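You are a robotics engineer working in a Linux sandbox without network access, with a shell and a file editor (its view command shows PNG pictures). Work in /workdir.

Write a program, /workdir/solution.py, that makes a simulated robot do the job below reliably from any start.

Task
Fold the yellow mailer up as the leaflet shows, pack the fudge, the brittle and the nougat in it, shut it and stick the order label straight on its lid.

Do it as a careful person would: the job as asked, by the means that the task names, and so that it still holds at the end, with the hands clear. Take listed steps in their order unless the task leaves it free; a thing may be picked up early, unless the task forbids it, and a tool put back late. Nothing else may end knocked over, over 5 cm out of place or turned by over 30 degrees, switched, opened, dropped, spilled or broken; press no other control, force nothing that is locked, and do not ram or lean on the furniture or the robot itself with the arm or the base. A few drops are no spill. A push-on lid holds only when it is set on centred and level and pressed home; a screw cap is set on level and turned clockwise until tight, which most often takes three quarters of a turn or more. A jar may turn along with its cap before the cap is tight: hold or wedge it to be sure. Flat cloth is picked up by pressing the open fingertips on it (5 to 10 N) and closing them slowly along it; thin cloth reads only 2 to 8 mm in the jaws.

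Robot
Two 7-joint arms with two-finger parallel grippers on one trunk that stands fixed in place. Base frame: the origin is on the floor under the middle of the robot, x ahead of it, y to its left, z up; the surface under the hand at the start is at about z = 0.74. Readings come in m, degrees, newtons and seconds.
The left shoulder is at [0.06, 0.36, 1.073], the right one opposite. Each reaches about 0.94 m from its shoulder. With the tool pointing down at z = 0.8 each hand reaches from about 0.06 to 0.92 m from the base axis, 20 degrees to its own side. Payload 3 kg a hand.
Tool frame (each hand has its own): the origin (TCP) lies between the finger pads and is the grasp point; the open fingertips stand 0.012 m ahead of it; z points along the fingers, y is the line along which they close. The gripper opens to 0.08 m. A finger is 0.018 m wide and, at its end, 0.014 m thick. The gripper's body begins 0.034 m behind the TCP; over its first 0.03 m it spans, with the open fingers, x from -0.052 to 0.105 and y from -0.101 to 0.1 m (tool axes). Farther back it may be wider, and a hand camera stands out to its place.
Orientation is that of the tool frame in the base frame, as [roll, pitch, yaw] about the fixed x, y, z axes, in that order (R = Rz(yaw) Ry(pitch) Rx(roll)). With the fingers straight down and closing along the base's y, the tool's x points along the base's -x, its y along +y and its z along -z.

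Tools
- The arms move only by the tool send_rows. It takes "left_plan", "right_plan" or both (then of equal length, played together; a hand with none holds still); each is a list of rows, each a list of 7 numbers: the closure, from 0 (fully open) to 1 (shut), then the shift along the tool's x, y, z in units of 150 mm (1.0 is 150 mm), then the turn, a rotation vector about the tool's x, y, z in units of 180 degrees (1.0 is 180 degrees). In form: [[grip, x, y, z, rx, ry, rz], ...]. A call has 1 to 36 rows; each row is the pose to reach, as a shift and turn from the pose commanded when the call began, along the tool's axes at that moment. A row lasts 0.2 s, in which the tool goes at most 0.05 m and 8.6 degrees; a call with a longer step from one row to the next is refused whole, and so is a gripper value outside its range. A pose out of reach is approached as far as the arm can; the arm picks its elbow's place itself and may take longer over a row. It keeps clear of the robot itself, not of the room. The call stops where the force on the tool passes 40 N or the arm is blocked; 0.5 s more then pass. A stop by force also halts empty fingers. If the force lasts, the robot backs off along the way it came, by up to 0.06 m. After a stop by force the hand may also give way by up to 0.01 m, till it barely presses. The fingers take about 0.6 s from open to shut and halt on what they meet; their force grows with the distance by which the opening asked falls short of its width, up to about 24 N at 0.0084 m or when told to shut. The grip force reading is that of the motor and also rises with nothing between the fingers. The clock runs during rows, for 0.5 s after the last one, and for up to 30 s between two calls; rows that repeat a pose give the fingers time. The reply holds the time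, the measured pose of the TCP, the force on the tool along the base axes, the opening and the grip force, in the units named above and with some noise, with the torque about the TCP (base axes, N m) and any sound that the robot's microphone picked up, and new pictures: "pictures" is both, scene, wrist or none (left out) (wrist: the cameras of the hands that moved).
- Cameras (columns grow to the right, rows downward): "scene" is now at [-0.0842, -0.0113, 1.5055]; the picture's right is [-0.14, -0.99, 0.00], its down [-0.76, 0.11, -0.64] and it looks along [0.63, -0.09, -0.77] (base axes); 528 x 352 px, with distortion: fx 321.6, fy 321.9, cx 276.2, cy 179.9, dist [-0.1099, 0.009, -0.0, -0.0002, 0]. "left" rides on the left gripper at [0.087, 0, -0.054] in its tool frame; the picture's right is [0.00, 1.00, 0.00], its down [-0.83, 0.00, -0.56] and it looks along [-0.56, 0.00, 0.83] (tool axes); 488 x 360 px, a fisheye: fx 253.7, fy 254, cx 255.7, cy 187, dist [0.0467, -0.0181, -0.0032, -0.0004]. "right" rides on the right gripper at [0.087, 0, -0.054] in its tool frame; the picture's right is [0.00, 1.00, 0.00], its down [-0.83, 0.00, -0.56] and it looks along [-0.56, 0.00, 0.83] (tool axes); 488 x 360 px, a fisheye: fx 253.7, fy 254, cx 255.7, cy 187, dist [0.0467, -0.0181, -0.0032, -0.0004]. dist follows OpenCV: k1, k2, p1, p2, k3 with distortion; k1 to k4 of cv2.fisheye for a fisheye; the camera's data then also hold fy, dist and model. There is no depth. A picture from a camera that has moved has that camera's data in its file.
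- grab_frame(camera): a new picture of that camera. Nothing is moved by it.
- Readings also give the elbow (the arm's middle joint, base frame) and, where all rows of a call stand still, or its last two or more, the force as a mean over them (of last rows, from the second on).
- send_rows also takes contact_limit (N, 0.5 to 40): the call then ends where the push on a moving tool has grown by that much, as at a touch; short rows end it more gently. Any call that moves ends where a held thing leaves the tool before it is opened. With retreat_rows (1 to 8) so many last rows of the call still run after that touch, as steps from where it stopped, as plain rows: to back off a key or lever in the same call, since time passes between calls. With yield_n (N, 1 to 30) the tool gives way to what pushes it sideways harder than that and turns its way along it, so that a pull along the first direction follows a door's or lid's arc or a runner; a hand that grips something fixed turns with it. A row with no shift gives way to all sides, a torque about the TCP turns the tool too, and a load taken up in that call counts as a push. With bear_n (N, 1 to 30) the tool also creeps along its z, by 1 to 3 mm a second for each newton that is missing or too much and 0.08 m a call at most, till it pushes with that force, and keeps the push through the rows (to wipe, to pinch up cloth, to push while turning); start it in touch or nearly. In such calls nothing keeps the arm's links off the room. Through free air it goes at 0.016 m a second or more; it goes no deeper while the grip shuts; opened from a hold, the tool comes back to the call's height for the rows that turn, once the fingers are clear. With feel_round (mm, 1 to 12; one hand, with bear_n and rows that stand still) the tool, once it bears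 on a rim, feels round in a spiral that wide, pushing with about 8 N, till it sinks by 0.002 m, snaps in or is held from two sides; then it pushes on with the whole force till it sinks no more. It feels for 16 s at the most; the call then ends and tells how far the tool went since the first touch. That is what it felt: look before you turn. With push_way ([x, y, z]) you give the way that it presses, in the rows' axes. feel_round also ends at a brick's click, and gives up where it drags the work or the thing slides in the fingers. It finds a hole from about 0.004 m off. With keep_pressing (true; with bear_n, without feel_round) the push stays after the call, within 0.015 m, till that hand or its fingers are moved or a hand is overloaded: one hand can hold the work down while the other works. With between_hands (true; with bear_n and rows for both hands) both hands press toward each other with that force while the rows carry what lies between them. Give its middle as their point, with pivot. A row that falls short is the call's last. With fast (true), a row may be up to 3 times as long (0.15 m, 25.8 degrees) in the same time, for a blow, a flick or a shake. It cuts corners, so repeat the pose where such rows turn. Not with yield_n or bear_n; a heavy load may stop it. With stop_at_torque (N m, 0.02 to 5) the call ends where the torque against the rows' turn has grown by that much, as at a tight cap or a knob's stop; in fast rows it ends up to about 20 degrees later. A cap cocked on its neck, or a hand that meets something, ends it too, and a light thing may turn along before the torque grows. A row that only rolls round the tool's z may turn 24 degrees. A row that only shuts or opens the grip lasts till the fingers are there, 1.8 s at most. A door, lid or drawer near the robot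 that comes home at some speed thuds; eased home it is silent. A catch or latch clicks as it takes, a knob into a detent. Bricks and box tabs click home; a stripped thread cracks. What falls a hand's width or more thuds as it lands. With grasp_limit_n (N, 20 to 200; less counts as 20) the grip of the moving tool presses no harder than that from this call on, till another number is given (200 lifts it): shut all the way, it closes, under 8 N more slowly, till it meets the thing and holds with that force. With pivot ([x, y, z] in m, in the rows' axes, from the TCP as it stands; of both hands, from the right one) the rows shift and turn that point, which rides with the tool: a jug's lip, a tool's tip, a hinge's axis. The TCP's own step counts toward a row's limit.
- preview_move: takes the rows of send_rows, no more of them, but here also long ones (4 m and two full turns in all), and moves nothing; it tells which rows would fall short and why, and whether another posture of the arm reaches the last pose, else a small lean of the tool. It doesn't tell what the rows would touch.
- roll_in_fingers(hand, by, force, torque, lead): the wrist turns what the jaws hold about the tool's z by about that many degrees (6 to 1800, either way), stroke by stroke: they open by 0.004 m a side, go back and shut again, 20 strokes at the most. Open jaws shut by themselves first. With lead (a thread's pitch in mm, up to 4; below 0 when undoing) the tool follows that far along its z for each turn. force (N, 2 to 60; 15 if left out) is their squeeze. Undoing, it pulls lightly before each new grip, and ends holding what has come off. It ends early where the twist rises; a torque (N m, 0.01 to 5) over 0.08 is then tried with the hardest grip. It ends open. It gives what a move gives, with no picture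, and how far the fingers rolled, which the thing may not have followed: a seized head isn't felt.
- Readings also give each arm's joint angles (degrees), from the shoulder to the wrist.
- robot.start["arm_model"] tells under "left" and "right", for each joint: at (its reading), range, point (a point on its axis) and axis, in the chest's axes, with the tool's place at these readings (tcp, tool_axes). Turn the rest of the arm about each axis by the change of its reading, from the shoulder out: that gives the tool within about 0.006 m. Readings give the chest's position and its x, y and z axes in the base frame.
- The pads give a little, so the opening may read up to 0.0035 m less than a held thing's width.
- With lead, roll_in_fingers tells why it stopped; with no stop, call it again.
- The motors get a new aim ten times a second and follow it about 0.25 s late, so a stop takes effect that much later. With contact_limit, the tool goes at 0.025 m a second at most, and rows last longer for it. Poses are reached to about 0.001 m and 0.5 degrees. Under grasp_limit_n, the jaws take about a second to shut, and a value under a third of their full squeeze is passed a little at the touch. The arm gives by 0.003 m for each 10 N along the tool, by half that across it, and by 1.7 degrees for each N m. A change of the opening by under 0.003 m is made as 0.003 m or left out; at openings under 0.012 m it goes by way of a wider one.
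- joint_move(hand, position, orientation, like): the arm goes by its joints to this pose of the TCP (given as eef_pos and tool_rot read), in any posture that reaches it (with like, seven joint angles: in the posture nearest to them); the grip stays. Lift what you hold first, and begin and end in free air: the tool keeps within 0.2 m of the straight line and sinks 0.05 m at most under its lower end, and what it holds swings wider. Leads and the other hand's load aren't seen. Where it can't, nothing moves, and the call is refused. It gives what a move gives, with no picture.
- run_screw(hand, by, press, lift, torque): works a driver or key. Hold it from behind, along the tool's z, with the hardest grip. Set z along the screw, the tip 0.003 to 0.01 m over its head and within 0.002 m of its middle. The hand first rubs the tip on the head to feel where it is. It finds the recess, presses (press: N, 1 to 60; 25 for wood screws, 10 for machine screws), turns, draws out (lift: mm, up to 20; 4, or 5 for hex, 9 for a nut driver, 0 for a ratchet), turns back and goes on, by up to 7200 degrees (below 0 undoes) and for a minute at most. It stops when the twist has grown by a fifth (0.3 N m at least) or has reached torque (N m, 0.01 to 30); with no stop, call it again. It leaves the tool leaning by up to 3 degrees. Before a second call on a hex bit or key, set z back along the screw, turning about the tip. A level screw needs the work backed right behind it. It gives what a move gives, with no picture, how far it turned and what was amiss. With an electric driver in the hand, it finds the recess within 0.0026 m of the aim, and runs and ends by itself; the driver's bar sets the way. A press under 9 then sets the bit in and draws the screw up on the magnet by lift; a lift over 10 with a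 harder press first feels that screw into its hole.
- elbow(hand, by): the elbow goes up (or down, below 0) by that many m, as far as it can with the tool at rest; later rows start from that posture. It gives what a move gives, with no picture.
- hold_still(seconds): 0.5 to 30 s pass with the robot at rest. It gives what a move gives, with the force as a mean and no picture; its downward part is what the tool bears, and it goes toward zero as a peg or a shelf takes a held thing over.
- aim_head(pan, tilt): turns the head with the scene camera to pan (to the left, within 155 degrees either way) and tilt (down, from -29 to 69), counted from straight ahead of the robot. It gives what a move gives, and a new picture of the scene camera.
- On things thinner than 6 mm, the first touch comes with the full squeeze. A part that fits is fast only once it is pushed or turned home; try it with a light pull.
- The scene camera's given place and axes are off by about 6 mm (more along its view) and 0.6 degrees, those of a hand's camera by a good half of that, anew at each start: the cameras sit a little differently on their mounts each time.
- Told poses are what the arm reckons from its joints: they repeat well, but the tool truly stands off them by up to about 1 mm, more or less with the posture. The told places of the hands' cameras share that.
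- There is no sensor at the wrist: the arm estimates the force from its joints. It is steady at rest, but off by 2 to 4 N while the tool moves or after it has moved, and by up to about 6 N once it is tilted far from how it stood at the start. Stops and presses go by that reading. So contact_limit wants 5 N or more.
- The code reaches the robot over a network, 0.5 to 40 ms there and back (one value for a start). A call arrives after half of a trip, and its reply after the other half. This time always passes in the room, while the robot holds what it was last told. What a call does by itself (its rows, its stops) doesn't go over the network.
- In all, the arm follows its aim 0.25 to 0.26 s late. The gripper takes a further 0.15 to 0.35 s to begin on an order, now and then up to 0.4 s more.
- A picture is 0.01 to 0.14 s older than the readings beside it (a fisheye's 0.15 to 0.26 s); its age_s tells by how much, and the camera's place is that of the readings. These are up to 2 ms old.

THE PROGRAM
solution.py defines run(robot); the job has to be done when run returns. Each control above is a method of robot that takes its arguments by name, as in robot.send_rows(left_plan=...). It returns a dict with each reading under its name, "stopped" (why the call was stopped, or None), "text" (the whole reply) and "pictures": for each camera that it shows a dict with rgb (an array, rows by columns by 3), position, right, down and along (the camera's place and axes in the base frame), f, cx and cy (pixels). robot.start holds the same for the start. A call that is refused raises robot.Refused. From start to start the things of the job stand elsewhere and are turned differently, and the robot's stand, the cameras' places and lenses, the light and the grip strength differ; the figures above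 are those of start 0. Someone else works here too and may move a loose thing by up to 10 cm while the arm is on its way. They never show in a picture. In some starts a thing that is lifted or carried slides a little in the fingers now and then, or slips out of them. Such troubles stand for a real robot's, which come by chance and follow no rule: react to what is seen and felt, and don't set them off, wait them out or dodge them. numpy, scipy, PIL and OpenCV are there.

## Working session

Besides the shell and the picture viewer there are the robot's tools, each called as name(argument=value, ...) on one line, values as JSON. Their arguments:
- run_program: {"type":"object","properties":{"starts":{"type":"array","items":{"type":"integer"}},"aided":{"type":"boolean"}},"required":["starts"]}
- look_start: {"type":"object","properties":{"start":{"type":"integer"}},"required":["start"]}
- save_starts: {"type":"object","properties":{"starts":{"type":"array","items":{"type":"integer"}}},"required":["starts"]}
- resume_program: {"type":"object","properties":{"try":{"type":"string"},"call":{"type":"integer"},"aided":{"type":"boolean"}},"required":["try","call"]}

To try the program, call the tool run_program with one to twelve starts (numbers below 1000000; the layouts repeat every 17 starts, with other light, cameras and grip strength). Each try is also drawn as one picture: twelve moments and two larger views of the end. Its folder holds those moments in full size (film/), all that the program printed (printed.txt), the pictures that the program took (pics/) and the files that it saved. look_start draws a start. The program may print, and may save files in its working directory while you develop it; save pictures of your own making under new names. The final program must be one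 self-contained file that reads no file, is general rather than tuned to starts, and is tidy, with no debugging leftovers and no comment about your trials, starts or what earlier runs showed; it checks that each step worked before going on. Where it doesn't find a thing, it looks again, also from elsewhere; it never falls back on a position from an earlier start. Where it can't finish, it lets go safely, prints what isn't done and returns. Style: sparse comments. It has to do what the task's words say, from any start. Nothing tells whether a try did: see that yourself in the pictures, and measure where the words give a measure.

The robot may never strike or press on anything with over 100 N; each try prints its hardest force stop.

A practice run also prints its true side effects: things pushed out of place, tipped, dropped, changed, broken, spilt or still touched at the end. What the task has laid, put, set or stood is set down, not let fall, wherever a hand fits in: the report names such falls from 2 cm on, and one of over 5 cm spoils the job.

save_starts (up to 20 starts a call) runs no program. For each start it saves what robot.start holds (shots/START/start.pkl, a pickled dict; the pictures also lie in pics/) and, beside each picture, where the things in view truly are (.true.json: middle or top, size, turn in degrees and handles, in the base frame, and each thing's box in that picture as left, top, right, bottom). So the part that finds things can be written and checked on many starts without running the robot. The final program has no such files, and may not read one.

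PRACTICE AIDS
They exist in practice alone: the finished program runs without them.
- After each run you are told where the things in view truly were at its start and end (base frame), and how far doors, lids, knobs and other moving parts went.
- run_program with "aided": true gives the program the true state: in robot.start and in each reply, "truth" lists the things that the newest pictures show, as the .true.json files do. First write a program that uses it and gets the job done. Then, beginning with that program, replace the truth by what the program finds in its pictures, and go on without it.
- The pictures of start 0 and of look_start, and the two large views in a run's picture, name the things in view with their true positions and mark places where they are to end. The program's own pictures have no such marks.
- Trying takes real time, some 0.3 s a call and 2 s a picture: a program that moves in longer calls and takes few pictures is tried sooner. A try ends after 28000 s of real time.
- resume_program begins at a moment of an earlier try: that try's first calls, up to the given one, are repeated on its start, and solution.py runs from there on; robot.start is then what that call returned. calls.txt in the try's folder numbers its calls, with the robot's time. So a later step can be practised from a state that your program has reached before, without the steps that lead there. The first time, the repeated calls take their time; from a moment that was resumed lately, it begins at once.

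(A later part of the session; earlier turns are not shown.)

run_program(starts=[17,19,20,21,22,23,24,77,27,28,29,31], aided=true)

```text
start 17: the program ran to its end; ended at 1015 s after 684 calls; force stops 0; side effects: none; picture: runs/073_start17/film.png
truly, at the start (base frame, m): yellow mailer middle [0.667, -0.172, 0.741], turned 67.0 degrees; fudge middle [0.442, 0.135, 0.748], turned 175.0 degrees; yellow mailer inside top [0.663, -0.17, 0.743], turned 67.0 degrees; brittle middle [0.559, 0.17, 0.748], turned 162.0 degrees; nougat middle [0.637, 0.235, 0.748], turned 87.0 degrees; order label middle [0.476, -0.45, 0.815], turned -90.0 degrees; label feeder middle [0.519, -0.45, 0.777], turned -90.0 degrees; yellow mailer left inner wall middle [0.59, -0.349, 0.741], turned to 0.0 degrees (shut 90.0, open 0.0); yellow mailer left wall top middle [0.603, -0.32, 0.741], turned to 0.0 degrees (shut 90.0, open 0.0); yellow mailer left outer wall middle [0.616, -0.289, 0.741], turned to -0.0 degrees (shut 90.0, open 0.0); yellow mailer left back ear middle [0.539, -0.249, 0.741], turned to 0.0 degrees (shut 90.0, open 0.0); yellow mailer left front ear middle [0.699, -0.317, 0.741], turned to -0.0 degrees (shut 90.0, open 0.0); yellow mailer left lid wing middle [0.461, -0.202, 0.741], turned to 0.0 degrees (shut 90.0, open 0.0); yellow mailer back wall middle [0.585, -0.137, 0.741], turned to -0.0 degrees (shut 90.0, open 0.0); yellow mailer front wall middle [0.748, -0.207, 0.741], turned to 0.0 degrees (shut 90.0, open 0.0); yellow mailer lid middle [0.505, -0.103, 0.741], turned to -0.0 degrees (shut 90.0, open 0.0)
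truly, at the end (base frame, m): order label middle [0.558, -0.002, 0.8], turned -91.0 degrees; label feeder middle [0.519, -0.45, 0.777], turned -90.0 degrees
truly, parts that move: yellow mailer left inner wall turns from 90 (shut) to 0 (open) degrees: 0 at the start, 0 to 109.2 on the way, 88.4 at the end; yellow mailer left wall top turns from 90 (shut) to 0 (open) degrees: 0 at the start, -0.1 to 98.8 on the way, 90.9 at the end; yellow mailer left outer wall turns from 90 (shut) to 0 (open) degrees: -0 at the start, -0 to 90.4 on the way, 89.5 at the end; yellow mailer left back ear turns from 90 (shut) to 0 (open) degrees: 0 at the start, -40.1 to 133 on the way, 89.5 at the end; yellow mailer left front ear turns from 90 (shut) to 0 (open) degrees: -0 at the start, -60.5 to 143.2 on the way, 89.5 at the end; yellow mailer left lid wing turns from 90 (shut) to 0 (open) degrees: 0 at the start, 0 to 157.7 on the way, 90.8 at the end; yellow mailer back wall turns from 90 (shut) to 0 (open) degrees: -0 at the start, -0 to 151 on the way, 90.8 at the end; yellow mailer front wall turns from 90 (shut) to 0 (open) degrees: 0 at the start, 0 to 155.4 on the way, 89.4 at the end

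start 19: the program ran to its end; ended at 988 s after 671 calls; force stops 2, the hardest at 40 N; side effects: none; picture: runs/073_start19/film.png
truly, at the start (base frame, m): yellow mailer middle [0.526, -0.197, 0.741], turned -86.0 degrees; fudge middle [0.398, 0.11, 0.748], turned -161.0 degrees; yellow mailer inside top [0.53, -0.197, 0.743], turned -86.0 degrees; brittle middle [0.562, 0.176, 0.748], turned 29.0 degrees; nougat middle [0.71, 0.135, 0.748], turned -116.0 degrees; order label middle [0.62, -0.479, 0.815], turned -62.0 degrees; yellow mailer right front ear middle [0.448, -0.324, 0.741], turned to -0.0 degrees (shut 90.0, open 0.0); yellow mailer right outer wall middle [0.535, -0.325, 0.741], turned to -0.0 degrees (shut 90.0, open 0.0); yellow mailer front wall middle [0.438, -0.203, 0.741], turned to 0.0 degrees (shut 90.0, open 0.0); yellow mailer left inner wall middle [0.512, -0.004, 0.741], turned to 0.0 degrees (shut 90.0, open 0.0); yellow mailer right wall top middle [0.537, -0.357, 0.741], turned to 0.0 degrees (shut 90.0, open 0.0); yellow mailer left wall top middle [0.515, -0.037, 0.741], turned to 0.0 degrees (shut 90.0, open 0.0); yellow mailer right inner wall middle [0.54, -0.39, 0.741], turned to 0.0 degrees (shut 90.0, open 0.0); yellow mailer right back ear middle [0.622, -0.312, 0.741], turned to 0.0 degrees (shut 90.0, open 0.0); yellow mailer back wall middle [0.615, -0.191, 0.741], turned to -0.0 degrees (shut 90.0, open 0.0); yellow mailer left back ear middle [0.604, -0.07, 0.741], turned to 0.0 degrees (shut 90.0, open 0.0)
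truly, at the end (base frame, m): order label middle [0.557, -0.044, 0.8], turned -86.0 degrees; label feeder middle [0.658, -0.459, 0.777], turned -62.0 degrees
truly, parts that move: yellow mailer right front ear turns from 90 (shut) to 0 (open) degrees: -0 at the start, -58.8 to 144.8 on the way, 89.5 at the end; yellow mailer right outer wall turns from 90 (shut) to 0 (open) degrees: -0 at the start, -0 to 90.5 on the way, 89.5 at the end; yellow mailer front wall turns from 90 (shut) to 0 (open) degrees: 0 at the start, 0 to 154.9 on the way, 89.4 at the end; yellow mailer left inner wall turns from 90 (shut) to 0 (open) degrees: 0 at the start, 0 to 108.8 on the way, 89.9 at the end; yellow mailer right wall top turns from 90 (shut) to 0 (open) degrees: 0 at the start, 0 to 89.2 on the way, 86.9 at the end; yellow mailer left wall top turns from 90 (shut) to 0 (open) degrees: 0 at the start, -0.1 to 98.1 on the way, 89.4 at the end; yellow mailer right inner wall turns from 90 (shut) to 0 (open) degrees: 0 at the start, 0 to 112.2 on the way, 92.4 at the end; yellow mailer right back ear turns from 90 (shut) to 0 (open) degrees: 0 at the start, -44.3 to 128.2 on the way, 89.5 at the end

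start 20: the program ran to its end; ended at 980 s after 681 calls; force stops 3, the hardest at 40 N; side effects: none; picture: runs/073_start20/film.png
truly, at the start (base frame, m): yellow mailer middle [0.605, 0.025, 0.741], turned -128.0 degrees; fudge middle [0.521, 0.269, 0.748], turned 133.0 degrees; yellow mailer inside top [0.608, 0.023, 0.743], turned -128.0 degrees; brittle middle [0.753, 0.376, 0.748], turned 63.0 degrees; nougat middle [0.67, 0.332, 0.748], turned 104.0 degrees; order label middle [0.496, -0.343, 0.815], turned -89.0 degrees; yellow mailer left front ear middle [0.61, 0.174, 0.741], turned to -0.0 degrees (shut 90.0, open 0.0); yellow mailer right back ear middle [0.6, -0.124, 0.741], turned to 0.0 degrees (shut 90.0, open 0.0); yellow mailer right inner wall middle [0.487, -0.128, 0.741], turned to 0.0 degrees (shut 90.0, open 0.0); yellow mailer right wall top middle [0.507, -0.102, 0.741], turned to 0.0 degrees (shut 90.0, open 0.0); yellow mailer right outer wall middle [0.527, -0.076, 0.741], turned to -0.0 degrees (shut 90.0, open 0.0); label feeder middle [0.539, -0.343, 0.777], turned -89.0 degrees; yellow mailer right lid wing middle [0.679, -0.169, 0.741], turned to 0.0 degrees (shut 90.0, open 0.0); yellow mailer left inner wall middle [0.723, 0.178, 0.741], turned to 0.0 degrees (shut 90.0, open 0.0); yellow mailer left wall top middle [0.703, 0.153, 0.741], turned to 0.0 degrees (shut 90.0, open 0.0); yellow mailer left outer wall middle [0.683, 0.127, 0.741], turned to -0.0 degrees (shut 90.0, open 0.0)
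truly, at the end (base frame, m): order label middle [0.557, 0.017, 0.8], turned -87.0 degrees; label feeder middle [0.539, -0.343, 0.777], turned -89.0 degrees; yellow mailer left wall top middle [0.55, 0.136, 0.801], turned to 89.7 degrees (shut 90.0, open 0.0)
truly, parts that move: yellow mailer left front ear turns from 90 (shut) to 0 (open) degrees: -0 at the start, -38.3 to 143.9 on the way, 89.5 at the end; yellow mailer right back ear turns from 90 (shut) to 0 (open) degrees: 0 at the start, -46.3 to 129.6 on the way, 89.5 at the end; yellow mailer right inner wall turns from 90 (shut) to 0 (open) degrees: 0 at the start, 0 to 107.7 on the way, 88.6 at the end; yellow mailer right wall top turns from 90 (shut) to 0 (open) degrees: 0 at the start, -0.1 to 98.3 on the way, 90.7 at the end; yellow mailer right outer wall turns from 90 (shut) to 0 (open) degrees: -0 at the start, -0 to 90.5 on the way, 89.5 at the end; yellow mailer right lid wing turns from 90 (shut) to 0 (open) degrees: 0 at the start, -0.1 to 157.9 on the way, 91.2 at the end; yellow mailer left inner wall turns from 90 (shut) to 0 (open) degrees: 0 at the start, 0 to 112.6 on the way, 89.6 at the end; yellow mailer left wall top turns from 90 (shut) to 0 (open) degrees: 0 at the start, 0 to 99 on the way, 89.7 at the end

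start 21: the program ran to its end; ended at 566 s after 377 calls; force stops 2, the hardest at 40 N; side effects: none; picture: runs/073_start21/film.png
truly, at the start (base frame, m): yellow mailer middle [0.574, 0.106, 0.741], turned -108.0 degrees; fudge middle [0.719, 0.424, 0.748], turned 169.0 degrees; yellow mailer inside top [0.578, 0.105, 0.743], turned -108.0 degrees; brittle middle [0.425, 0.297, 0.748], turned -116.0 degrees; nougat middle [0.564, 0.401, 0.748], turned 142.0 degrees; order label middle [0.695, -0.241, 0.815], turned -107.0 degrees; yellow mailer right inner wall middle [0.514, -0.078, 0.741], turned to 0.0 degrees (shut 90.0, open 0.0); yellow mailer right wall top middle [0.524, -0.047, 0.741], turned to 0.0 degrees (shut 90.0, open 0.0); yellow mailer right outer wall middle [0.534, -0.016, 0.741], turned to -0.0 degrees (shut 90.0, open 0.0); yellow mailer right front ear middle [0.454, 0.018, 0.741], turned to -0.0 degrees (shut 90.0, open 0.0); yellow mailer right back ear middle [0.619, -0.036, 0.741], turned to 0.0 degrees (shut 90.0, open 0.0); yellow mailer left front ear middle [0.529, 0.248, 0.741], turned to -0.0 degrees (shut 90.0, open 0.0); yellow mailer front wall middle [0.49, 0.133, 0.741], turned to 0.0 degrees (shut 90.0, open 0.0); yellow mailer right lid wing middle [0.708, -0.052, 0.741], turned to 0.0 degrees (shut 90.0, open 0.0); yellow mailer back wall middle [0.658, 0.078, 0.741], turned to -0.0 degrees (shut 90.0, open 0.0); yellow mailer left wall top middle [0.624, 0.259, 0.741], turned to 0.0 degrees (shut 90.0, open 0.0)
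truly, at the end (base frame, m): yellow mailer middle [0.54, 0.068, 0.741], turned -93.0 degrees; fudge middle [0.719, 0.424, 0.748], turned 169.0 degrees; yellow mailer inside top [0.544, 0.068, 0.743], turned -93.0 degrees; brittle middle [0.425, 0.297, 0.748], turned -116.0 degrees; nougat middle [0.661, 0.52, 0.748], turned 141.0 degrees; order label middle [0.695, -0.241, 0.815], turned -107.0 degrees; yellow mailer left inner wall middle [0.549, 0.261, 0.742], turned to 0.8 degrees (shut 90.0, open 0.0); yellow mailer left front ear middle [0.472, 0.188, 0.77], turned to -32.1 degrees (shut 90.0, open 0.0); yellow mailer left lid wing middle [0.611, 0.174, 0.859], turned to -0.2 degrees (shut 90.0, open 0.0); yellow mailer left wall top middle [0.547, 0.229, 0.742], turned to 0.6 degrees (shut 90.0, open 0.0); yellow mailer left outer wall middle [0.546, 0.196, 0.742], turned to 0.0 degrees (shut 90.0, open 0.0); yellow mailer left back ear middle [0.578, 0.166, 0.77], turned to 79.5 degrees (shut 90.0, open 0.0)
truly, parts that move: yellow mailer right inner wall turns from 90 (shut) to 0 (open) degrees: 0 at the start, 0 to 112.7 on the way, 91.4 at the end; yellow mailer right wall top turns from 90 (shut) to 0 (open) degrees: 0 at the start, -0.1 to 89.2 on the way, 87.9 at the end; yellow mailer right outer wall turns from 90 (shut) to 0 (open) degrees: -0 at the start, -0 to 90.5 on the way, 89.5 at the end; yellow mailer right front ear turns from 90 (shut) to 0 (open) degrees: -0 at the start, -60.2 to 146.6 on the way, 89.5 at the end; yellow mailer right back ear turns from 90 (shut) to 0 (open) degrees: 0 at the start, -42.8 to 126.7 on the way, 89.5 at the end; yellow mailer left front ear turns from 90 (shut) to 0 (open) degrees: -0 at the start,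 -60.2 to 0.1 on the way, -32.1 at the end; yellow mailer front wall turns from 90 (shut) to 0 (open) degrees: 0 at the start, 0 to 155.3 on the way, 90 at the end; yellow mailer right lid wing turns from 90 (shut) to 0 (open) degrees: 0 at the start, 0 to 0.1 on the way, 0.1 at the end
Not done (the card does not stay folded): fold the side walls, pack the sweets, shut the mailer, stick the label on

start 22: the program ran to its end; ended at 732 s after 497 calls; force stops 9, the hardest at 43 N; side effects: none; picture: runs/073_start22/film.png
truly, at the start (base frame, m): yellow mailer middle [0.553, -0.051, 0.741], turned -121.0 degrees; fudge middle [0.465, 0.278, 0.748], turned 129.0 degrees; yellow mailer inside top [0.556, -0.053, 0.743], turned -121.0 degrees; brittle middle [0.669, 0.245, 0.748], turned 178.0 degrees; nougat middle [0.722, 0.14, 0.748], turned -38.0 degrees; order label middle [0.581, -0.374, 0.815], turned -67.0 degrees; label feeder middle [0.621, -0.357, 0.777], turned -67.0 degrees; yellow mailer right lid wing middle [0.647, -0.236, 0.741], turned to 0.0 degrees (shut 90.0, open 0.0); yellow mailer right back ear middle [0.564, -0.2, 0.741], turned to 0.0 degrees (shut 90.0, open 0.0); yellow mailer lid middle [0.703, -0.142, 0.741], turned to -0.0 degrees (shut 90.0, open 0.0); yellow mailer back wall middle [0.629, -0.097, 0.741], turned to -0.0 degrees (shut 90.0, open 0.0); yellow mailer tuck flap middle [0.774, -0.186, 0.741], turned to -0.0 degrees (shut 90.0, open 0.0); yellow mailer right outer wall middle [0.486, -0.161, 0.741], turned to -0.0 degrees (shut 90.0, open 0.0); yellow mailer right wall top middle [0.469, -0.189, 0.741], turned to 0.0 degrees (shut 90.0, open 0.0); yellow mailer right inner wall middle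 [0.452, -0.216, 0.741], turned to 0.0 degrees (shut 90.0, open 0.0); yellow mailer left lid wing middle [0.76, -0.05, 0.741], turned to 0.0 degrees (shut 90.0, open 0.0)
truly, at the end (base frame, m): yellow mailer middle [0.535, 0.059, 0.741], turned -93.0 degrees; fudge middle [0.418, 0.432, 0.748], turned 129.0 degrees; yellow mailer inside top [0.539, 0.059, 0.743], turned -93.0 degrees; brittle middle [0.643, 0.46, 0.748], turned 177.0 degrees; nougat middle [0.54, 0.491, 0.748], turned -38.0 degrees; order label middle [0.581, -0.374, 0.815], turned -67.0 degrees; label feeder middle [0.621, -0.357, 0.777], turned -67.0 degrees; yellow mailer left inner wall middle [0.545, 0.252, 0.742], turned to 0.5 degrees (shut 90.0, open 0.0); yellow mailer left front ear middle [0.47, 0.181, 0.77], turned to -28.5 degrees (shut 90.0, open 0.0); yellow mailer left wall top middle [0.543, 0.22, 0.742], turned to 0.5 degrees (shut 90.0, open 0.0); yellow mailer left lid wing middle [0.607, 0.164, 0.859], turned to -1.4 degrees (shut 90.0, open 0.0); yellow mailer left outer wall middle [0.542, 0.187, 0.742], turned to 0.1 degrees (shut 90.0, open 0.0); yellow mailer left back ear middle [0.574, 0.157, 0.77], turned to 79.6 degrees (shut 90.0, open 0.0)
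truly, parts that move: yellow mailer right lid wing turns from 90 (shut) to 0 (open) degrees: 0 at the start, -0.2 to 0.1 on the way, -0.2 at the end; yellow mailer right back ear turns from 90 (shut) to 0 (open) degrees: 0 at the start, -43.1 to 127.8 on the way, 89.5 at the end; yellow mailer lid turns from 90 (shut) to 0 (open) degrees: -0 at the start, -17 to 20.6 on the way, -3.9 at the end; yellow mailer back wall turns from 90 (shut) to 0 (open) degrees: -0 at the start, -0 to 151.7 on the way, 88.7 at the end; yellow mailer tuck flap turns from 90 (shut) to 0 (open) degrees: -0 at the start, -1.5 to 3.8 on the way, -1.4 at the end; yellow mailer right outer wall turns from 90 (shut) to 0 (open) degrees: -0 at the start, -0 to 90.5 on the way, 89.5 at the end; yellow mailer right wall top turns from 90 (shut) to 0 (open) degrees: 0 at the start, 0 to 89.2 on the way, 87.9 at the end; yellow mailer right inner wall turns from 90 (shut) to 0 (open) degrees: 0 at the start, 0 to 112.3 on the way, 91.4 at the end
Not done (the card does not stay folded): fold the side walls, pack the sweets, shut the mailer, stick the label on

start 23: the program ran to its end; ended at 952 s after 639 calls; force stops 1, the hardest at 40 N; side effects: none; picture: runs/073_start23/film.png
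truly, at the start (base frame, m): yellow mailer middle [0.479, -0.021, 0.741], turned -76.0 degrees; fudge middle [0.636, 0.371, 0.748], turned 168.0 degrees; yellow mailer inside top [0.483, -0.02, 0.743], turned -76.0 degrees; brittle middle [0.42, 0.389, 0.748], turned 137.0 degrees; nougat middle [0.687, 0.223, 0.748], turned -11.0 degrees; order label middle [0.699, -0.276, 0.815], turned -83.0 degrees; label feeder middle [0.742, -0.271, 0.777], turned -83.0 degrees; yellow mailer right lid wing middle [0.677, -0.084, 0.741], turned to 0.0 degrees (shut 90.0, open 0.0); yellow mailer right back ear middle [0.593, -0.117, 0.741], turned to 0.0 degrees (shut 90.0, open 0.0); yellow mailer right wall top middle [0.518, -0.177, 0.741], turned to 0.0 degrees (shut 90.0, open 0.0); yellow mailer right inner wall middle [0.526, -0.209, 0.741], turned to 0.0 degrees (shut 90.0, open 0.0); yellow mailer right outer wall middle [0.51, -0.145, 0.741], turned to -0.0 degrees (shut 90.0, open 0.0); yellow mailer left lid wing middle [0.624, 0.127, 0.741], turned to 0.0 degrees (shut 90.0, open 0.0); yellow mailer lid middle [0.649, 0.022, 0.741], turned to -0.0 degrees (shut 90.0, open 0.0); yellow mailer back wall middle [0.565, 0.0, 0.741], turned to -0.0 degrees (shut 90.0, open 0.0); yellow mailer left back ear middle [0.534, 0.118, 0.741], turned to 0.0 degrees (shut 90.0, open 0.0)
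truly, at the end (base frame, m): order label middle [0.551, -0.014, 0.8], turned -93.0 degrees
truly, parts that move: yellow mailer right lid wing turns from 90 (shut) to 0 (open) degrees: 0 at the start, -0.3 to 157.2 on the way, 90.7 at the end; yellow mailer right back ear turns from 90 (shut) to 0 (open) degrees: 0 at the start, -42.9 to 127.6 on the way, 89.5 at the end; yellow mailer right wall top turns from 90 (shut) to 0 (open) degrees: 0 at the start, 0 to 94.4 on the way, 89 at the end; yellow mailer right inner wall turns from 90 (shut) to 0 (open) degrees: 0 at the start, 0 to 109.8 on the way, 90.3 at the end; yellow mailer right outer wall turns from 90 (shut) to 0 (open) degrees: -0 at the start, -0 to 90.5 on the way, 89.5 at the end; yellow mailer left lid wing turns from 90 (shut) to 0 (open) degrees: 0 at the start, 0 to 158 on the way, 91.3 at the end; yellow mailer lid turns from 90 (shut) to 0 (open) degrees: -0 at the start, -27.9 to 91.5 on the way, 91.5 at the end; yellow mailer back wall turns from 90 (shut) to 0 (open) degrees: -0 at the start, -0 to 151.7 on the way, 90.8 at the end

start 24: the program ran to its end; ended at 581 s after 369 calls; force stops 0; side effects: none; picture: runs/073_start24/film.png
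truly, at the start (base frame, m): yellow mailer middle [0.574, -0.169, 0.741], turned 21.0 degrees; fudge middle [0.637, 0.288, 0.748], turned 57.0 degrees; yellow mailer inside top [0.572, -0.165, 0.743], turned 21.0 degrees; brittle middle [0.532, 0.251, 0.748], turned -60.0 degrees; nougat middle [0.494, 0.144, 0.748], turned 41.0 degrees; order label middle [0.634, -0.478, 0.815], turned -111.0 degrees; yellow mailer tuck flap middle [0.48, 0.072, 0.741], turned to -0.0 degrees (shut 90.0, open 0.0); yellow mailer right lid wing middle [0.611, 0.035, 0.741], turned to 0.0 degrees (shut 90.0, open 0.0); yellow mailer left front ear middle [0.493, -0.294, 0.741], turned to -0.0 degrees (shut 90.0, open 0.0); yellow mailer left outer wall middle [0.455, -0.215, 0.741], turned to -0.0 degrees (shut 90.0, open 0.0); yellow mailer lid middle [0.51, -0.005, 0.741], turned to -0.0 degrees (shut 90.0, open 0.0); yellow mailer left wall top middle [0.424, -0.227, 0.741], turned to -0.0 degrees (shut 90.0, open 0.0); yellow mailer front wall middle [0.606, -0.251, 0.741], turned to 0.0 degrees (shut 90.0, open 0.0); yellow mailer left inner wall middle [0.394, -0.239, 0.741], turned to -0.0 degrees (shut 90.0, open 0.0); yellow mailer left back ear middle [0.429, -0.131, 0.741], turned to 0.0 degrees (shut 90.0, open 0.0); yellow mailer right back ear middle [0.655, -0.044, 0.741], turned to 0.0 degrees (shut 90.0, open 0.0)
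truly, at the end (base frame, m): yellow mailer middle [0.575, -0.026, 0.741], turned -86.0 degrees; fudge middle [0.705, 0.415, 0.748], turned 57.0 degrees; yellow mailer inside top [0.579, -0.025, 0.743], turned -86.0 degrees; brittle middle [0.464, 0.417, 0.748], turned -60.0 degrees; nougat middle [0.57, 0.458, 0.748], turned 41.0 degrees; order label middle [0.634, -0.478, 0.815], turned -111.0 degrees; label feeder middle [0.674, -0.494, 0.777], turned -111.0 degrees
truly, parts that move: yellow mailer tuck flap turns from 90 (shut) to 0 (open) degrees: -0 at the start, -1 to 4.7 on the way, -1 at the end; yellow mailer right lid wing turns from 90 (shut) to 0 (open) degrees: 0 at the start, 0 to 0.1 on the way, 0.1 at the end; yellow mailer left front ear turns from 90 (shut) to 0 (open) degrees: -0 at the start, -60.5 to -0 on the way, -32.5 at the end; yellow mailer left outer wall turns from 90 (shut) to 0 (open) degrees: -0 at the start, -0 to 6.4 on the way, 0 at the end; yellow mailer lid turns from 90 (shut) to 0 (open) degrees: -0 at the start, -17.5 to 16.8 on the way, -5.3 at the end; yellow mailer left wall top turns from 90 (shut) to 0 (open) degrees: -0 at the start, -0.1 to 1.4 on the way, 0.8 at the end; yellow mailer front wall turns from 90 (shut) to 0 (open) degrees: 0 at the start, 0 to 155.4 on the way, 90.2 at the end; yellow mailer left inner wall turns from 90 (shut) to 0 (open) degrees: -0 at the start, -0 to 1.1 on the way, 0.9 at the end
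Not done (the card does not stay folded): fold the side walls, pack the sweets, shut the mailer, stick the label on

start 77: the program ran to its end; ended at 982 s after 693 calls; force stops 1, the hardest at 40 N; side effects: none; picture: runs/073_start77/film.png
truly, at the start (base frame, m): yellow mailer middle [0.629, -0.001, 0.741], turned -172.0 degrees; fudge middle [0.499, 0.239, 0.748], turned 129.0 degrees; yellow mailer inside top [0.629, -0.005, 0.743], turned -172.0 degrees; brittle middle [0.656, 0.316, 0.748], turned -70.0 degrees; nougat middle [0.496, 0.387, 0.748], turned 102.0 degrees; order label middle [0.46, -0.359, 0.815], turned -112.0 degrees; yellow mailer tuck flap middle [0.666, -0.257, 0.741], turned to -0.0 degrees (shut 90.0, open 0.0); yellow mailer lid middle [0.654, -0.175, 0.741], turned to -0.0 degrees (shut 90.0, open 0.0); yellow mailer right lid wing middle [0.547, -0.192, 0.741], turned to 0.0 degrees (shut 90.0, open 0.0); label feeder middle [0.5, -0.376, 0.777], turned -112.0 degrees; yellow mailer left lid wing middle [0.762, -0.16, 0.741], turned to 0.0 degrees (shut 90.0, open 0.0); yellow mailer back wall middle [0.642, -0.089, 0.741], turned to -0.0 degrees (shut 90.0, open 0.0); yellow mailer right back ear middle [0.522, -0.105, 0.741], turned to 0.0 degrees (shut 90.0, open 0.0); yellow mailer right front ear middle [0.496, 0.068, 0.741], turned to -0.0 degrees (shut 90.0, open 0.0); yellow mailer left back ear middle [0.761, -0.069, 0.741], turned to 0.0 degrees (shut 90.0, open 0.0); yellow mailer front wall middle [0.616, 0.086, 0.741], turned to 0.0 degrees (shut 90.0, open 0.0)
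truly, at the end (base frame, m): order label middle [0.561, 0.004, 0.8], turned -90.0 degrees; label feeder middle [0.5, -0.375, 0.777], turned -112.0 degrees
truly, parts that move: yellow mailer tuck flap turns from 90 (shut) to 0 (open) degrees: -0 at the start, -1.2 to 110.1 on the way, 88 at the end; yellow mailer lid turns from 90 (shut) to 0 (open) degrees: -0 at the start, -28.2 to 91.5 on the way, 91.5 at the end; yellow mailer right lid wing turns from 90 (shut) to 0 (open) degrees: 0 at the start, -0.1 to 158 on the way, 91.5 at the end; yellow mailer left lid wing turns from 90 (shut) to 0 (open) degrees: 0 at the start, 0 to 157.5 on the way, 91.3 at the end; yellow mailer back wall turns from 90 (shut) to 0 (open) degrees: -0 at the start, -0 to 151.9 on the way, 90.8 at the end; yellow mailer right back ear turns from 90 (shut) to 0 (open) degrees: 0 at the start, -43.8 to 128.1 on the way, 89.5 at the end; yellow mailer right front ear turns from 90 (shut) to 0 (open) degrees: -0 at the start, -52.3 to 144.2 on the way, 89.5 at the end; yellow mailer left back ear turns from 90 (shut) to 0 (open) degrees: 0 at the start, -43.8 to 134.2 on the way, 89.5 at the end

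start 27: the program ran to its end; ended at 1035 s after 717 calls; force stops 4, the hardest at 40 N; side effects: none; picture: runs/073_start27/film.png
truly, at the start (base frame, m): yellow mailer middle [0.602, -0.125, 0.741], turned -116.0 degrees; fudge middle [0.742, 0.16, 0.748], turned -169.0 degrees; yellow mailer inside top [0.606, -0.126, 0.743], turned -116.0 degrees; brittle middle [0.523, 0.164, 0.748], turned 145.0 degrees; nougat middle [0.525, 0.255, 0.748], turned 105.0 degrees; order label middle [0.646, -0.436, 0.815], turned -65.0 degrees; yellow mailer left front ear middle [0.577, 0.022, 0.741], turned to -0.0 degrees (shut 90.0, open 0.0); yellow mailer right back ear middle [0.627, -0.272, 0.741], turned to 0.0 degrees (shut 90.0, open 0.0); yellow mailer right outer wall middle [0.546, -0.24, 0.741], turned to -0.0 degrees (shut 90.0, open 0.0); yellow mailer right wall top middle [0.531, -0.269, 0.741], turned to 0.0 degrees (shut 90.0, open 0.0); yellow mailer left inner wall middle [0.687, 0.049, 0.741], turned to 0.0 degrees (shut 90.0, open 0.0); label feeder middle [0.685, -0.418, 0.777], turned -65.0 degrees; yellow mailer right inner wall middle [0.517, -0.298, 0.741], turned to 0.0 degrees (shut 90.0, open 0.0); yellow mailer left wall top middle [0.673, 0.02, 0.741], turned to 0.0 degrees (shut 90.0, open 0.0); yellow mailer right lid wing middle [0.713, -0.3, 0.741], turned to 0.0 degrees (shut 90.0, open 0.0); yellow mailer left outer wall middle [0.659, -0.01, 0.741], turned to -0.0 degrees (shut 90.0, open 0.0)
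truly, at the end (base frame, m): order label middle [0.547, -0.035, 0.8], turned -86.0 degrees; label feeder middle [0.685, -0.418, 0.777], turned -65.0 degrees
truly, parts that move: yellow mailer left front ear turns from 90 (shut) to 0 (open) degrees: -0 at the start, -52.3 to 143.3 on the way, 89.5 at the end; yellow mailer right back ear turns from 90 (shut) to 0 (open) degrees: 0 at the start, -36.4 to 128.2 on the way, 89.5 at the end; yellow mailer right outer wall turns from 90 (shut) to 0 (open) degrees: -0 at the start, -0 to 90.5 on the way, 89.5 at the end; yellow mailer right wall top turns from 90 (shut) to 0 (open) degrees: 0 at the start, 0 to 90.9 on the way, 88.8 at the end; yellow mailer left inner wall turns from 90 (shut) to 0 (open) degrees: 0 at the start, 0 to 109.2 on the way, 88 at the end; yellow mailer right inner wall turns from 90 (shut) to 0 (open) degrees: 0 at the start, 0 to 112.4 on the way, 90.6 at the end; yellow mailer left wall top turns from 90 (shut) to 0 (open) degrees: 0 at the start, -0.2 to 98.4 on the way, 91.3 at the end; yellow mailer right lid wing turns from 90 (shut) to 0 (open) degrees: 0 at the start, -0.2 to 157.5 on the way, 91.1 at the end

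start 28: the program ran to its end; ended at 814 s after 511 calls; force stops 7, the hardest at 40 N; side effects: none; picture: runs/073_start28/film.png
truly, at the start (base frame, m): yellow mailer middle [0.596, -0.115, 0.741], turned 56.0 degrees; fudge middle [0.453, 0.298, 0.748], turned -141.0 degrees; yellow mailer inside top [0.593, -0.113, 0.743], turned 56.0 degrees; brittle middle [0.794, 0.308, 0.748], turned 82.0 degrees; nougat middle [0.703, 0.177, 0.748], turned 159.0 degrees; order label middle [0.65, -0.382, 0.815], turned -55.0 degrees; yellow mailer left outer wall middle [0.524, -0.22, 0.741], turned to -0.0 degrees (shut 90.0, open 0.0); yellow mailer left front ear middle [0.6, -0.264, 0.741], turned to -0.0 degrees (shut 90.0, open 0.0); yellow mailer left wall top middle [0.506, -0.248, 0.741], turned to 0.0 degrees (shut 90.0, open 0.0); yellow mailer left inner wall middle [0.487, -0.274, 0.741], turned to 0.0 degrees (shut 90.0, open 0.0); label feeder middle [0.685, -0.357, 0.777], turned -55.0 degrees; yellow mailer front wall middle [0.669, -0.165, 0.741], turned to 0.0 degrees (shut 90.0, open 0.0); yellow mailer left back ear middle [0.456, -0.166, 0.741], turned to 0.0 degrees (shut 90.0, open 0.0); yellow mailer back wall middle [0.523, -0.065, 0.741], turned to -0.0 degrees (shut 90.0, open 0.0); yellow mailer right lid wing middle [0.512, 0.075, 0.741], turned to 0.0 degrees (shut 90.0, open 0.0); yellow mailer right back ear middle [0.592, 0.034, 0.741], turned to 0.0 degrees (shut 90.0, open 0.0)
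truly, at the end (base frame, m): yellow mailer middle [0.54, 0.04, 0.741], turned -88.0 degrees; fudge middle [0.422, 0.521, 0.748], turned -141.0 degrees; yellow mailer inside top [0.544, 0.04, 0.743], turned -88.0 degrees; brittle middle [0.794, 0.308, 0.748], turned 82.0 degrees; nougat middle [0.704, 0.4, 0.748], turned 159.0 degrees; order label middle [0.65, -0.382, 0.815], turned -55.0 degrees; label feeder middle [0.685, -0.357, 0.777], turned -55.0 degrees; yellow mailer left inner wall middle [0.533, 0.233, 0.742], turned to 0.6 degrees (shut 90.0, open 0.0); yellow mailer left lid wing middle [0.603, 0.151, 0.859], turned to -0.6 degrees (shut 90.0, open 0.0); yellow mailer left wall top middle [0.534, 0.201, 0.742], turned to 0.8 degrees (shut 90.0, open 0.0); yellow mailer left front ear middle [0.504, 0.136, 0.77], turned to 84.9 degrees (shut 90.0, open 0.0); yellow mailer left outer wall middle [0.536, 0.168, 0.742], turned to 0.0 degrees (shut 90.0, open 0.0)
truly, parts that move: yellow mailer left outer wall turns from 90 (shut) to 0 (open) degrees: -0 at the start, -0 to 7.4 on the way, 0 at the end; yellow mailer left front ear turns from 90 (shut) to 0 (open) degrees: -0 at the start, -60.2 to 143.9 on the way, 84.9 at the end; yellow mailer left wall top turns from 90 (shut) to 0 (open) degrees: 0 at the start, -0.2 to 1.2 on the way, 0.8 at the end; yellow mailer left inner wall turns from 90 (shut) to 0 (open) degrees: 0 at the start, 0 to 0.7 on the way, 0.6 at the end; yellow mailer front wall turns from 90 (shut) to 0 (open) degrees: 0 at the start, 0 to 155.3 on the way, 90.4 at the end; yellow mailer left back ear turns from 90 (shut) to 0 (open) degrees: 0 at the start, -43.3 to 135.5 on the way, 79.7 at the end; yellow mailer back wall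 turns from 90 (shut) to 0 (open) degrees: -0 at the start, -0 to 151.8 on the way, 88.9 at the end; yellow mailer right lid wing turns from 90 (shut) to 0 (open) degrees: 0 at the start, 0 to 0.1 on the way, 0 at the end
Not done (the card does not stay folded): fold the side walls, pack the sweets, shut the mailer, stick the label on

start 29: the program ran to its end; ended at 564 s after 353 calls; force stops 2, the hardest at 40 N; side effects: none; picture: runs/073_start29/film.png
truly, at the start (base frame, m): yellow mailer middle [0.667, -0.107, 0.741], turned 29.0 degrees; fudge middle [0.415, 0.31, 0.748], turned 67.0 degrees; yellow mailer inside top [0.665, -0.103, 0.743], turned 29.0 degrees; brittle middle [0.59, 0.259, 0.748], turned -151.0 degrees; nougat middle [0.722, 0.172, 0.748], turned -19.0 degrees; order label middle [0.686, -0.4, 0.815], turned -57.0 degrees; yellow mailer left front ear middle [0.604, -0.242, 0.741], turned to -0.0 degrees (shut 90.0, open 0.0); label feeder middle [0.722, -0.376, 0.777], turned -57.0 degrees; yellow mailer front wall middle [0.71, -0.184, 0.741], turned to 0.0 degrees (shut 90.0, open 0.0); yellow mailer left outer wall middle [0.555, -0.169, 0.741], turned to -0.0 degrees (shut 90.0, open 0.0); yellow mailer left wall top middle [0.527, -0.185, 0.741], turned to 0.0 degrees (shut 90.0, open 0.0); yellow mailer left inner wall middle [0.498, -0.2, 0.741], turned to 0.0 degrees (shut 90.0, open 0.0); yellow mailer tuck flap middle [0.542, 0.12, 0.741], turned to -0.0 degrees (shut 90.0, open 0.0); yellow mailer left back ear middle [0.519, -0.089, 0.741], turned to 0.0 degrees (shut 90.0, open 0.0); yellow mailer back wall middle [0.624, -0.029, 0.741], turned to -0.0 degrees (shut 90.0, open 0.0);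 yellow mailer right front ear middle [0.816, -0.124, 0.741], turned to -0.0 degrees (shut 90.0, open 0.0)
truly, at the end (base frame, m): yellow mailer middle [0.556, 0.0, 0.741], turned -90.0 degrees; fudge middle [0.415, 0.31, 0.748], turned 67.0 degrees; yellow mailer inside top [0.56, 0.0, 0.743], turned -90.0 degrees; brittle middle [0.66, 0.459, 0.748], turned -153.0 degrees; nougat middle [0.557, 0.505, 0.748], turned -19.0 degrees; order label middle [0.686, -0.4, 0.815], turned -57.0 degrees; label feeder middle [0.722, -0.376, 0.777], turned -57.0 degrees; yellow mailer left inner wall middle [0.555, 0.193, 0.742], turned to 0.7 degrees (shut 90.0, open 0.0)
truly, parts that move: yellow mailer left front ear turns from 90 (shut) to 0 (open) degrees: -0 at the start, -59.9 to -0 on the way, -32 at the end; yellow mailer front wall turns from 90 (shut) to 0 (open) degrees: 0 at the start, 0 to 155.3 on the way, 90 at the end; yellow mailer left outer wall turns from 90 (shut) to 0 (open) degrees: -0 at the start, -0 to 6.4 on the way, 0.1 at the end; yellow mailer left wall top turns from 90 (shut) to 0 (open) degrees: 0 at the start, -0.1 to 1.5 on the way, 0.5 at the end; yellow mailer left inner wall turns from 90 (shut) to 0 (open) degrees: 0 at the start, 0 to 1.2 on the way, 0.7 at the end; yellow mailer tuck flap turns from 90 (shut) to 0 (open) degrees: -0 at the start, -1 to 4.9 on the way, -1 at the end; yellow mailer left back ear turns from 90 (shut) to 0 (open) degrees: 0 at the start, -43.6 to 133.9 on the way, 79.3 at the end; yellow mailer back wall turns from 90 (shut) to 0 (open) degrees: -0 at the start, -0 to 151.9 on the way, 88.8 at the end
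Not done (the card does not stay folded): fold the side walls, pack the sweets, shut the mailer, stick the label on

start 31: the program ran to its end; ended at 602 s after 396 calls; force stops 5, the hardest at 40 N; side effects: none; picture: runs/073_start31/film.png
truly, at the start (base frame, m): yellow mailer middle [0.534, 0.004, 0.741], turned -74.0 degrees; fudge middle [0.683, 0.345, 0.748], turned 5.0 degrees; yellow mailer inside top [0.538, 0.006, 0.743], turned -74.0 degrees; brittle middle [0.585, 0.244, 0.748], turned -4.0 degrees; nougat middle [0.494, 0.308, 0.748], turned -106.0 degrees; order label middle [0.578, -0.385, 0.815], turned -61.0 degrees; yellow mailer left inner wall middle [0.481, 0.19, 0.741], turned to 0.0 degrees (shut 90.0, open 0.0); yellow mailer right inner wall middle [0.586, -0.181, 0.741], turned to 0.0 degrees (shut 90.0, open 0.0); yellow mailer right back ear middle [0.651, -0.088, 0.741], turned to 0.0 degrees (shut 90.0, open 0.0); yellow mailer left wall top middle [0.49, 0.159, 0.741], turned to 0.0 degrees (shut 90.0, open 0.0); yellow mailer right wall top middle [0.578, -0.15, 0.741], turned to 0.0 degrees (shut 90.0, open 0.0); label feeder middle [0.615, -0.364, 0.777], turned -61.0 degrees; yellow mailer right outer wall middle [0.569, -0.119, 0.741], turned to -0.0 degrees (shut 90.0, open 0.0); yellow mailer right lid wing middle [0.733, -0.052, 0.741], turned to 0.0 degrees (shut 90.0, open 0.0); yellow mailer left outer wall middle [0.499, 0.128, 0.741], turned to -0.0 degrees (shut 90.0, open 0.0); yellow mailer left back ear middle [0.585, 0.145, 0.741], turned to 0.0 degrees (shut 90.0, open 0.0)
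truly, at the end (base frame, m): yellow mailer middle [0.556, 0.071, 0.741], turned -95.0 degrees; fudge middle [0.643, 0.534, 0.748], turned 4.0 degrees; yellow mailer inside top [0.56, 0.07, 0.743], turned -95.0 degrees; brittle middle [0.494, 0.415, 0.748], turned -4.0 degrees; nougat middle [0.526, 0.551, 0.748], turned -107.0 degrees; order label middle [0.578, -0.385, 0.815], turned -61.0 degrees; label feeder middle [0.615, -0.364, 0.777], turned -61.0 degrees; yellow mailer left front ear middle [0.494, 0.194, 0.77], turned to -31.8 degrees (shut 90.0, open 0.0); yellow mailer left inner wall middle [0.574, 0.263, 0.743], turned to 0.6 degrees (shut 90.0, open 0.0); yellow mailer left wall top middle [0.571, 0.231, 0.742], turned to 0.7 degrees (shut 90.0, open 0.0); yellow mailer left lid wing middle [0.633, 0.173, 0.859], turned to -1.5 degrees (shut 90.0, open 0.0); yellow mailer left outer wall middle [0.568, 0.198, 0.742], turned to 0.2 degrees (shut 90.0, open 0.0)
truly, parts that move: yellow mailer left inner wall turns from 90 (shut) to 0 (open) degrees: 0 at the start, 0 to 0.8 on the way, 0.6 at the end; yellow mailer right inner wall turns from 90 (shut) to 0 (open) degrees: 0 at the start, 0 to 111.2 on the way, 90.9 at the end; yellow mailer right back ear turns from 90 (shut) to 0 (open) degrees: 0 at the start, -44.8 to 127.2 on the way, 89.5 at the end; yellow mailer left wall top turns from 90 (shut) to 0 (open) degrees: 0 at the start, -0.1 to 1.2 on the way, 0.7 at the end; yellow mailer right wall top turns from 90 (shut) to 0 (open) degrees: 0 at the start, 0 to 89.5 on the way, 88.4 at the end; yellow mailer right outer wall turns from 90 (shut) to 0 (open) degrees: -0 at the start, -0 to 90.5 on the way, 89.5 at the end; yellow mailer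 right lid wing turns from 90 (shut) to 0 (open) degrees: 0 at the start, 0 to 0.1 on the way, -0 at the end; yellow mailer left outer wall turns from 90 (shut) to 0 (open) degrees: -0 at the start, -0 to 7.2 on the way, 0.2 at the end
Not done (the card does not stay folded): fold the side walls, pack the sweets, shut the mailer, stick the label on
```

```bash
cd /workdir; for s in 21 24 29; do RUN=073 W=170 ./lg $s | awk '/== first_side/{f=1} f' | grep -E '^(==|look|BLOCK|STOP|plan|home)' | tail -22; done
```

```text
== first_side(1, ) 342.8 lfe=-32 lbe=-21 bw=78 <538,68 y-93 t0>  L[0.8,-3.5,6.3] R[-0.7,1.4,1.4] l[2,24,23,143,11,11,-81] r[-18,18,37,142,26,19,-95]
home 382.4 riw=102 rwt=72 lbe=-19 <539,69 y-93 t0>  L[0.1,-1.1,-1.4] R[3.0,-3.4,26]
home 390.0 riw=107 rwt=70 lbe=-19 <541,69 y-93 t0>  L[-0.2,-1.0,-1.1] R[3.5,-5.0,28]
home 397.4 riw=109 rwt=69 lbe=-19 <540,69 y-93 t0>  L[-0.6,-0.9,-1.5] R[2.7,-2.1,26]
home 405.1 lbe=-19 <541,70 y-93 t0>  L[-0.5,-1.1,-1.8] R[-0.3,-1.8,21]
look#20 call 275 t=413.2 share=0.99 [0.8,-1.5,0.3] l=4
look#21 call 280 t=415.6 share=0.99 [0.7,-1.3,0.3]
look#23 call 305 t=445.4 share=0.96 [-1.3,-0.6,0.3]
== pinch_front('right', 1) 445.4 l=5 lfe=-32 <540,68 y-93 t0>  R[-1.0,1.7,2.5] l[-17,-7,24,136,3,50,-85] r[0,23,38,140,-19,14,-33]
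== lean_lid(-1, 4, 27) 453.0 l=5 lfe=-32 <540,68 y-92 t0>  R[-2.0,0.5,7.0] l[-5,9,31,121,-8,48,-62] r[6,34,29,130,-25,14,-34]
look#24 call 322 t=468.2 share=0.98 [-0.8,-1.8,0.2] l=-6/-5 rfe=83/90
== back_ear(-1,) 472.5 lbe=-19 <540,68 y-93 t0>  L[-0.4,-1.8,-0.6] R[-0.2,-0.1,7.7] l[-42,35,49,128,14,26,-120] r[6,34,29,130,-25,14,-34]
look#25 call 334 t=489.6 share=0.93 [-0.3,-1.9,0.1] bw=88/89 lbe=18/76
== back_ear(-1,) 493.4 lbe=76 <540,69 y-93 t0>  L[-0.5,-2.7,-0.4] R[3.6,0.6,11] l[-43,36,50,128,14,26,-120] r[6,34,29,130,-25,14,-34]
look#26 call 346 t=510.9 share=0.94 [-1.1,-1.8,0.2] bw=87/89 lbe=19/79
== back_ear(-1,) 514.9 lbe=79 <540,68 y-93 t0>  L[0.3,-1.9,-0.1] R[-1.3,0.5,8.9] l[-43,36,50,128,14,26,-120] r[6,34,29,130,-25,14,-34]
look#27 call 358 t=531.7 share=0.94 [-0.3,-1.7,0.2] bw=87/89 lbe=19/79
== back_ear(-1,) 535.9 lbe=79 <540,68 y-93 t0>  L[-0.2,-2.0,0.0] R[-1.7,1.3,8.9] l[-44,36,50,128,13,26,-120] r[6,34,29,130,-25,14,-34]
look#28 call 370 t=552.9 share=0.94 [-0.6,-1.8,0.1] bw=87/89 lbe=19/80
== first_side(1, ) 393.3 lfe=-32 lbe=-23 bw=78 <572,-27 y-85 t0>  L[0.2,-1.3,5.0] R[-1.1,0.3,-0.5] l[3,34,27,130,-19,14,-42] r[-28,24,33,130,14,30,-104]
home 433.1 riw=88 lbe=-21 <575,-25 y-86 t0>  L[1.1,-0.9,-1.0] R[-1.8,-6.7,19]
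look#21 call 284 t=441.8 share=0.98 [-0.4,0.9,0.5] l=4/5
look#22 call 289 t=444.1 share=0.89 [-0.5,0.7,0.3]
look#23 call 297 t=452.8 share=0.95 [-1.6,0.3,0.2]
== pinch_front('right', 1) 452.8 riw=88 l=5 lfe=-32 <575,-26 y-86 t0>  R[-0.0,-0.6,-0.2] l[-90,-11,105,125,13,53,-83] r[-11,19,38,145,-2,16,-68]
== lean_lid(-1, 5, 27) 462.9 riw=88 l=5 lfe=-32 <576,-25 y-86 t0>  R[0.6,-0.8,5.6] l[14,19,19,106,-12,53,-47] r[-3,31,28,133,-10,16,-64]
look#24 call 314 t=477.0 share=0.93 [-0.4,0.2,-0.8] l=-9/-5
== back_ear(-1,) 481.8 riw=88 lbe=-21 <575,-25 y-86 t0>  L[2.0,-0.2,0.0] R[-1.3,-1.0,5.6] l[-37,43,52,126,-3,16,-94] r[-4,31,28,133,-10,16,-65]
look#25 call 326 t=498.8 share=0.90 [-0.9,0.4,-0.0] bw=89/89 lbe=8/75
== back_ear(-1,) 503.6 riw=88 lbe=75 <575,-25 y-86 t0>  L[1.0,0.3,-0.4] R[-0.9,0.3,4.4] l[-36,42,51,125,-3,17,-94] r[-4,31,28,133,-10,16,-65]
look#26 call 338 t=521.2 share=0.89 [-0.8,-0.5,-0.1] bw=88/89 lbe=9/80
== back_ear(-1,) 525.9 riw=88 lbe=80 <575,-26 y-86 t0>  L[0.7,0.2,0.3] R[-0.4,-0.7,5.4] l[-36,43,52,125,-3,16,-95] r[-4,31,28,133,-10,16,-65]
look#27 call 350 t=544.3 share=0.91 [-0.4,-0.0,-0.0] bw=88/89 lbe=8/80
== back_ear(-1,) 549.8 riw=88 lbe=80 <575,-25 y-86 t0>  L[1.6,-0.2,0.9] R[-0.3,-2.1,7.4] l[-37,43,52,126,-2,16,-95] r[-4,32,28,133,-10,16,-64]
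look#28 call 362 t=567.9 share=0.91 [-0.6,0.3,-0.0] bw=87/89 lbe=10/81
== first_side(1, ) 355.9 lfe=-32 lbe=-22 bw=79 <553,-2 y-90 t0>  L[1.5,0.2,5.8] R[1.6,-0.5,-0.3] l[8,29,23,136,-1,12,-62] r[-26,20,36,138,21,24,-102]
STOP stopped in row 3 (right hand): the force on the tool passed its limit at 40 N off 8 394.1 rwt=76 lbe=-19 <554,-4 y-89 t0>  L[-0.2,0.0,-1.1] R[1.3,-0.7,1.1] l[-17,35,
home 396.2 riw=82 rwt=84 lbe=-19 <554,-3 y-89 t0>  L[-0.3,0.2,-1.0] R[5.8,-7.8,25]
STOP stopped in row 3 (right hand): the held thing left the tool off 2 397.5 riw=84 rwt=82 lbe=-19 <554,-4 y-89 t1>  L[-0.2,0.2,-1.0] R[1.1,-0.2,-1.3] l[-17,35,36,111,18,
home 404.1 riw=109 rwt=70 lbe=-19 <555,1 y-90 t0>  L[0.4,0.7,-1.1] R[1.7,-6.4,27]
home 411.5 riw=109 rwt=70 lbe=-19 <555,1 y-90 t0>  L[0.6,0.5,-1.3] R[-0.6,-6.4,23]
STOP stopped in row 4 (right hand): the held thing left the tool off 1 413.8 riw=111 rwt=69 lbe=-19 <555,1 y-90 t0>  L[0.7,0.5,-1.0] R[1.1,-0.0,0.5] l[-17,35,36,111,18,33
home 420.1 lbe=-19 <555,2 y-90 t1>  L[1.0,0.6,-1.1] R[0.8,-3.9,19]
look#18 call 268 t=428.9 share=0.99 [-0.5,-1.7,0.1] l=5
look#19 call 273 t=431.4 share=0.99 [-0.6,-1.6,0.1]
look#20 call 281 t=440.4 share=0.98 [-3.1,0.0,0.3]
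== pinch_front('right', 1) 440.4 l=6 lfe=-32 <555,-1 y-90 t0>  R[0.3,0.3,-0.1] l[-41,-3,56,131,3,51,-78] r[-8,18,40,146,-6,13,-55]
== lean_lid(-1, 6, 27) 449.1 l=6 lfe=-32 <556,0 y-90 t0>  R[-0.5,-0.7,6.2] l[-1,15,33,113,-15,49,-49] r[0,31,28,135,-14,13,-53]
look#21 call 298 t=463.1 share=0.91 [-2.2,-1.4,0.2] l=-8/-5
== back_ear(-1,) 467.1 lbe=-19 <556,0 y-90 t0>  L[-0.1,0.9,-0.6] R[-0.0,-0.9,8.1] l[-38,39,51,127,8,19,-108] r[0,31,28,135,-14,13,-53]
look#22 call 310 t=484.8 share=0.89 [-2.5,-1.6,0.2] bw=89/89 lbe=36/76
== back_ear(-1,) 489.1 lbe=76 <556,0 y-90 t0>  L[0.0,1.8,-1.1] R[-1.9,-0.9,8.5] l[-38,39,51,127,6,20,-107] r[0,31,28,135,-14,13,-53]
look#23 call 322 t=506.1 share=0.89 [-2.2,-1.2,0.2] bw=89/89 lbe=21/78
== back_ear(-1,) 510.6 lbe=78 <556,0 y-90 t0>  L[-0.2,1.2,-1.1] R[-0.5,-2.2,6.5] l[-38,39,51,127,7,20,-107] r[0,31,28,135,-14,13,-53]
look#24 call 334 t=527.6 share=0.89 [-2.3,-1.3,0.2] bw=88/89 lbe=22/79
== back_ear(-1,) 532.8 lbe=79 <556,0 y-90 t0>  L[-0.2,2.1,-1.3] R[-0.9,0.3,7.3] l[-37,39,50,127,8,20,-108] r[0,31,28,135,-14,13,-53]
look#25 call 346 t=550.8 share=0.91 [-1.5,-1.2,0.2] bw=88/89 lbe=40/79
```

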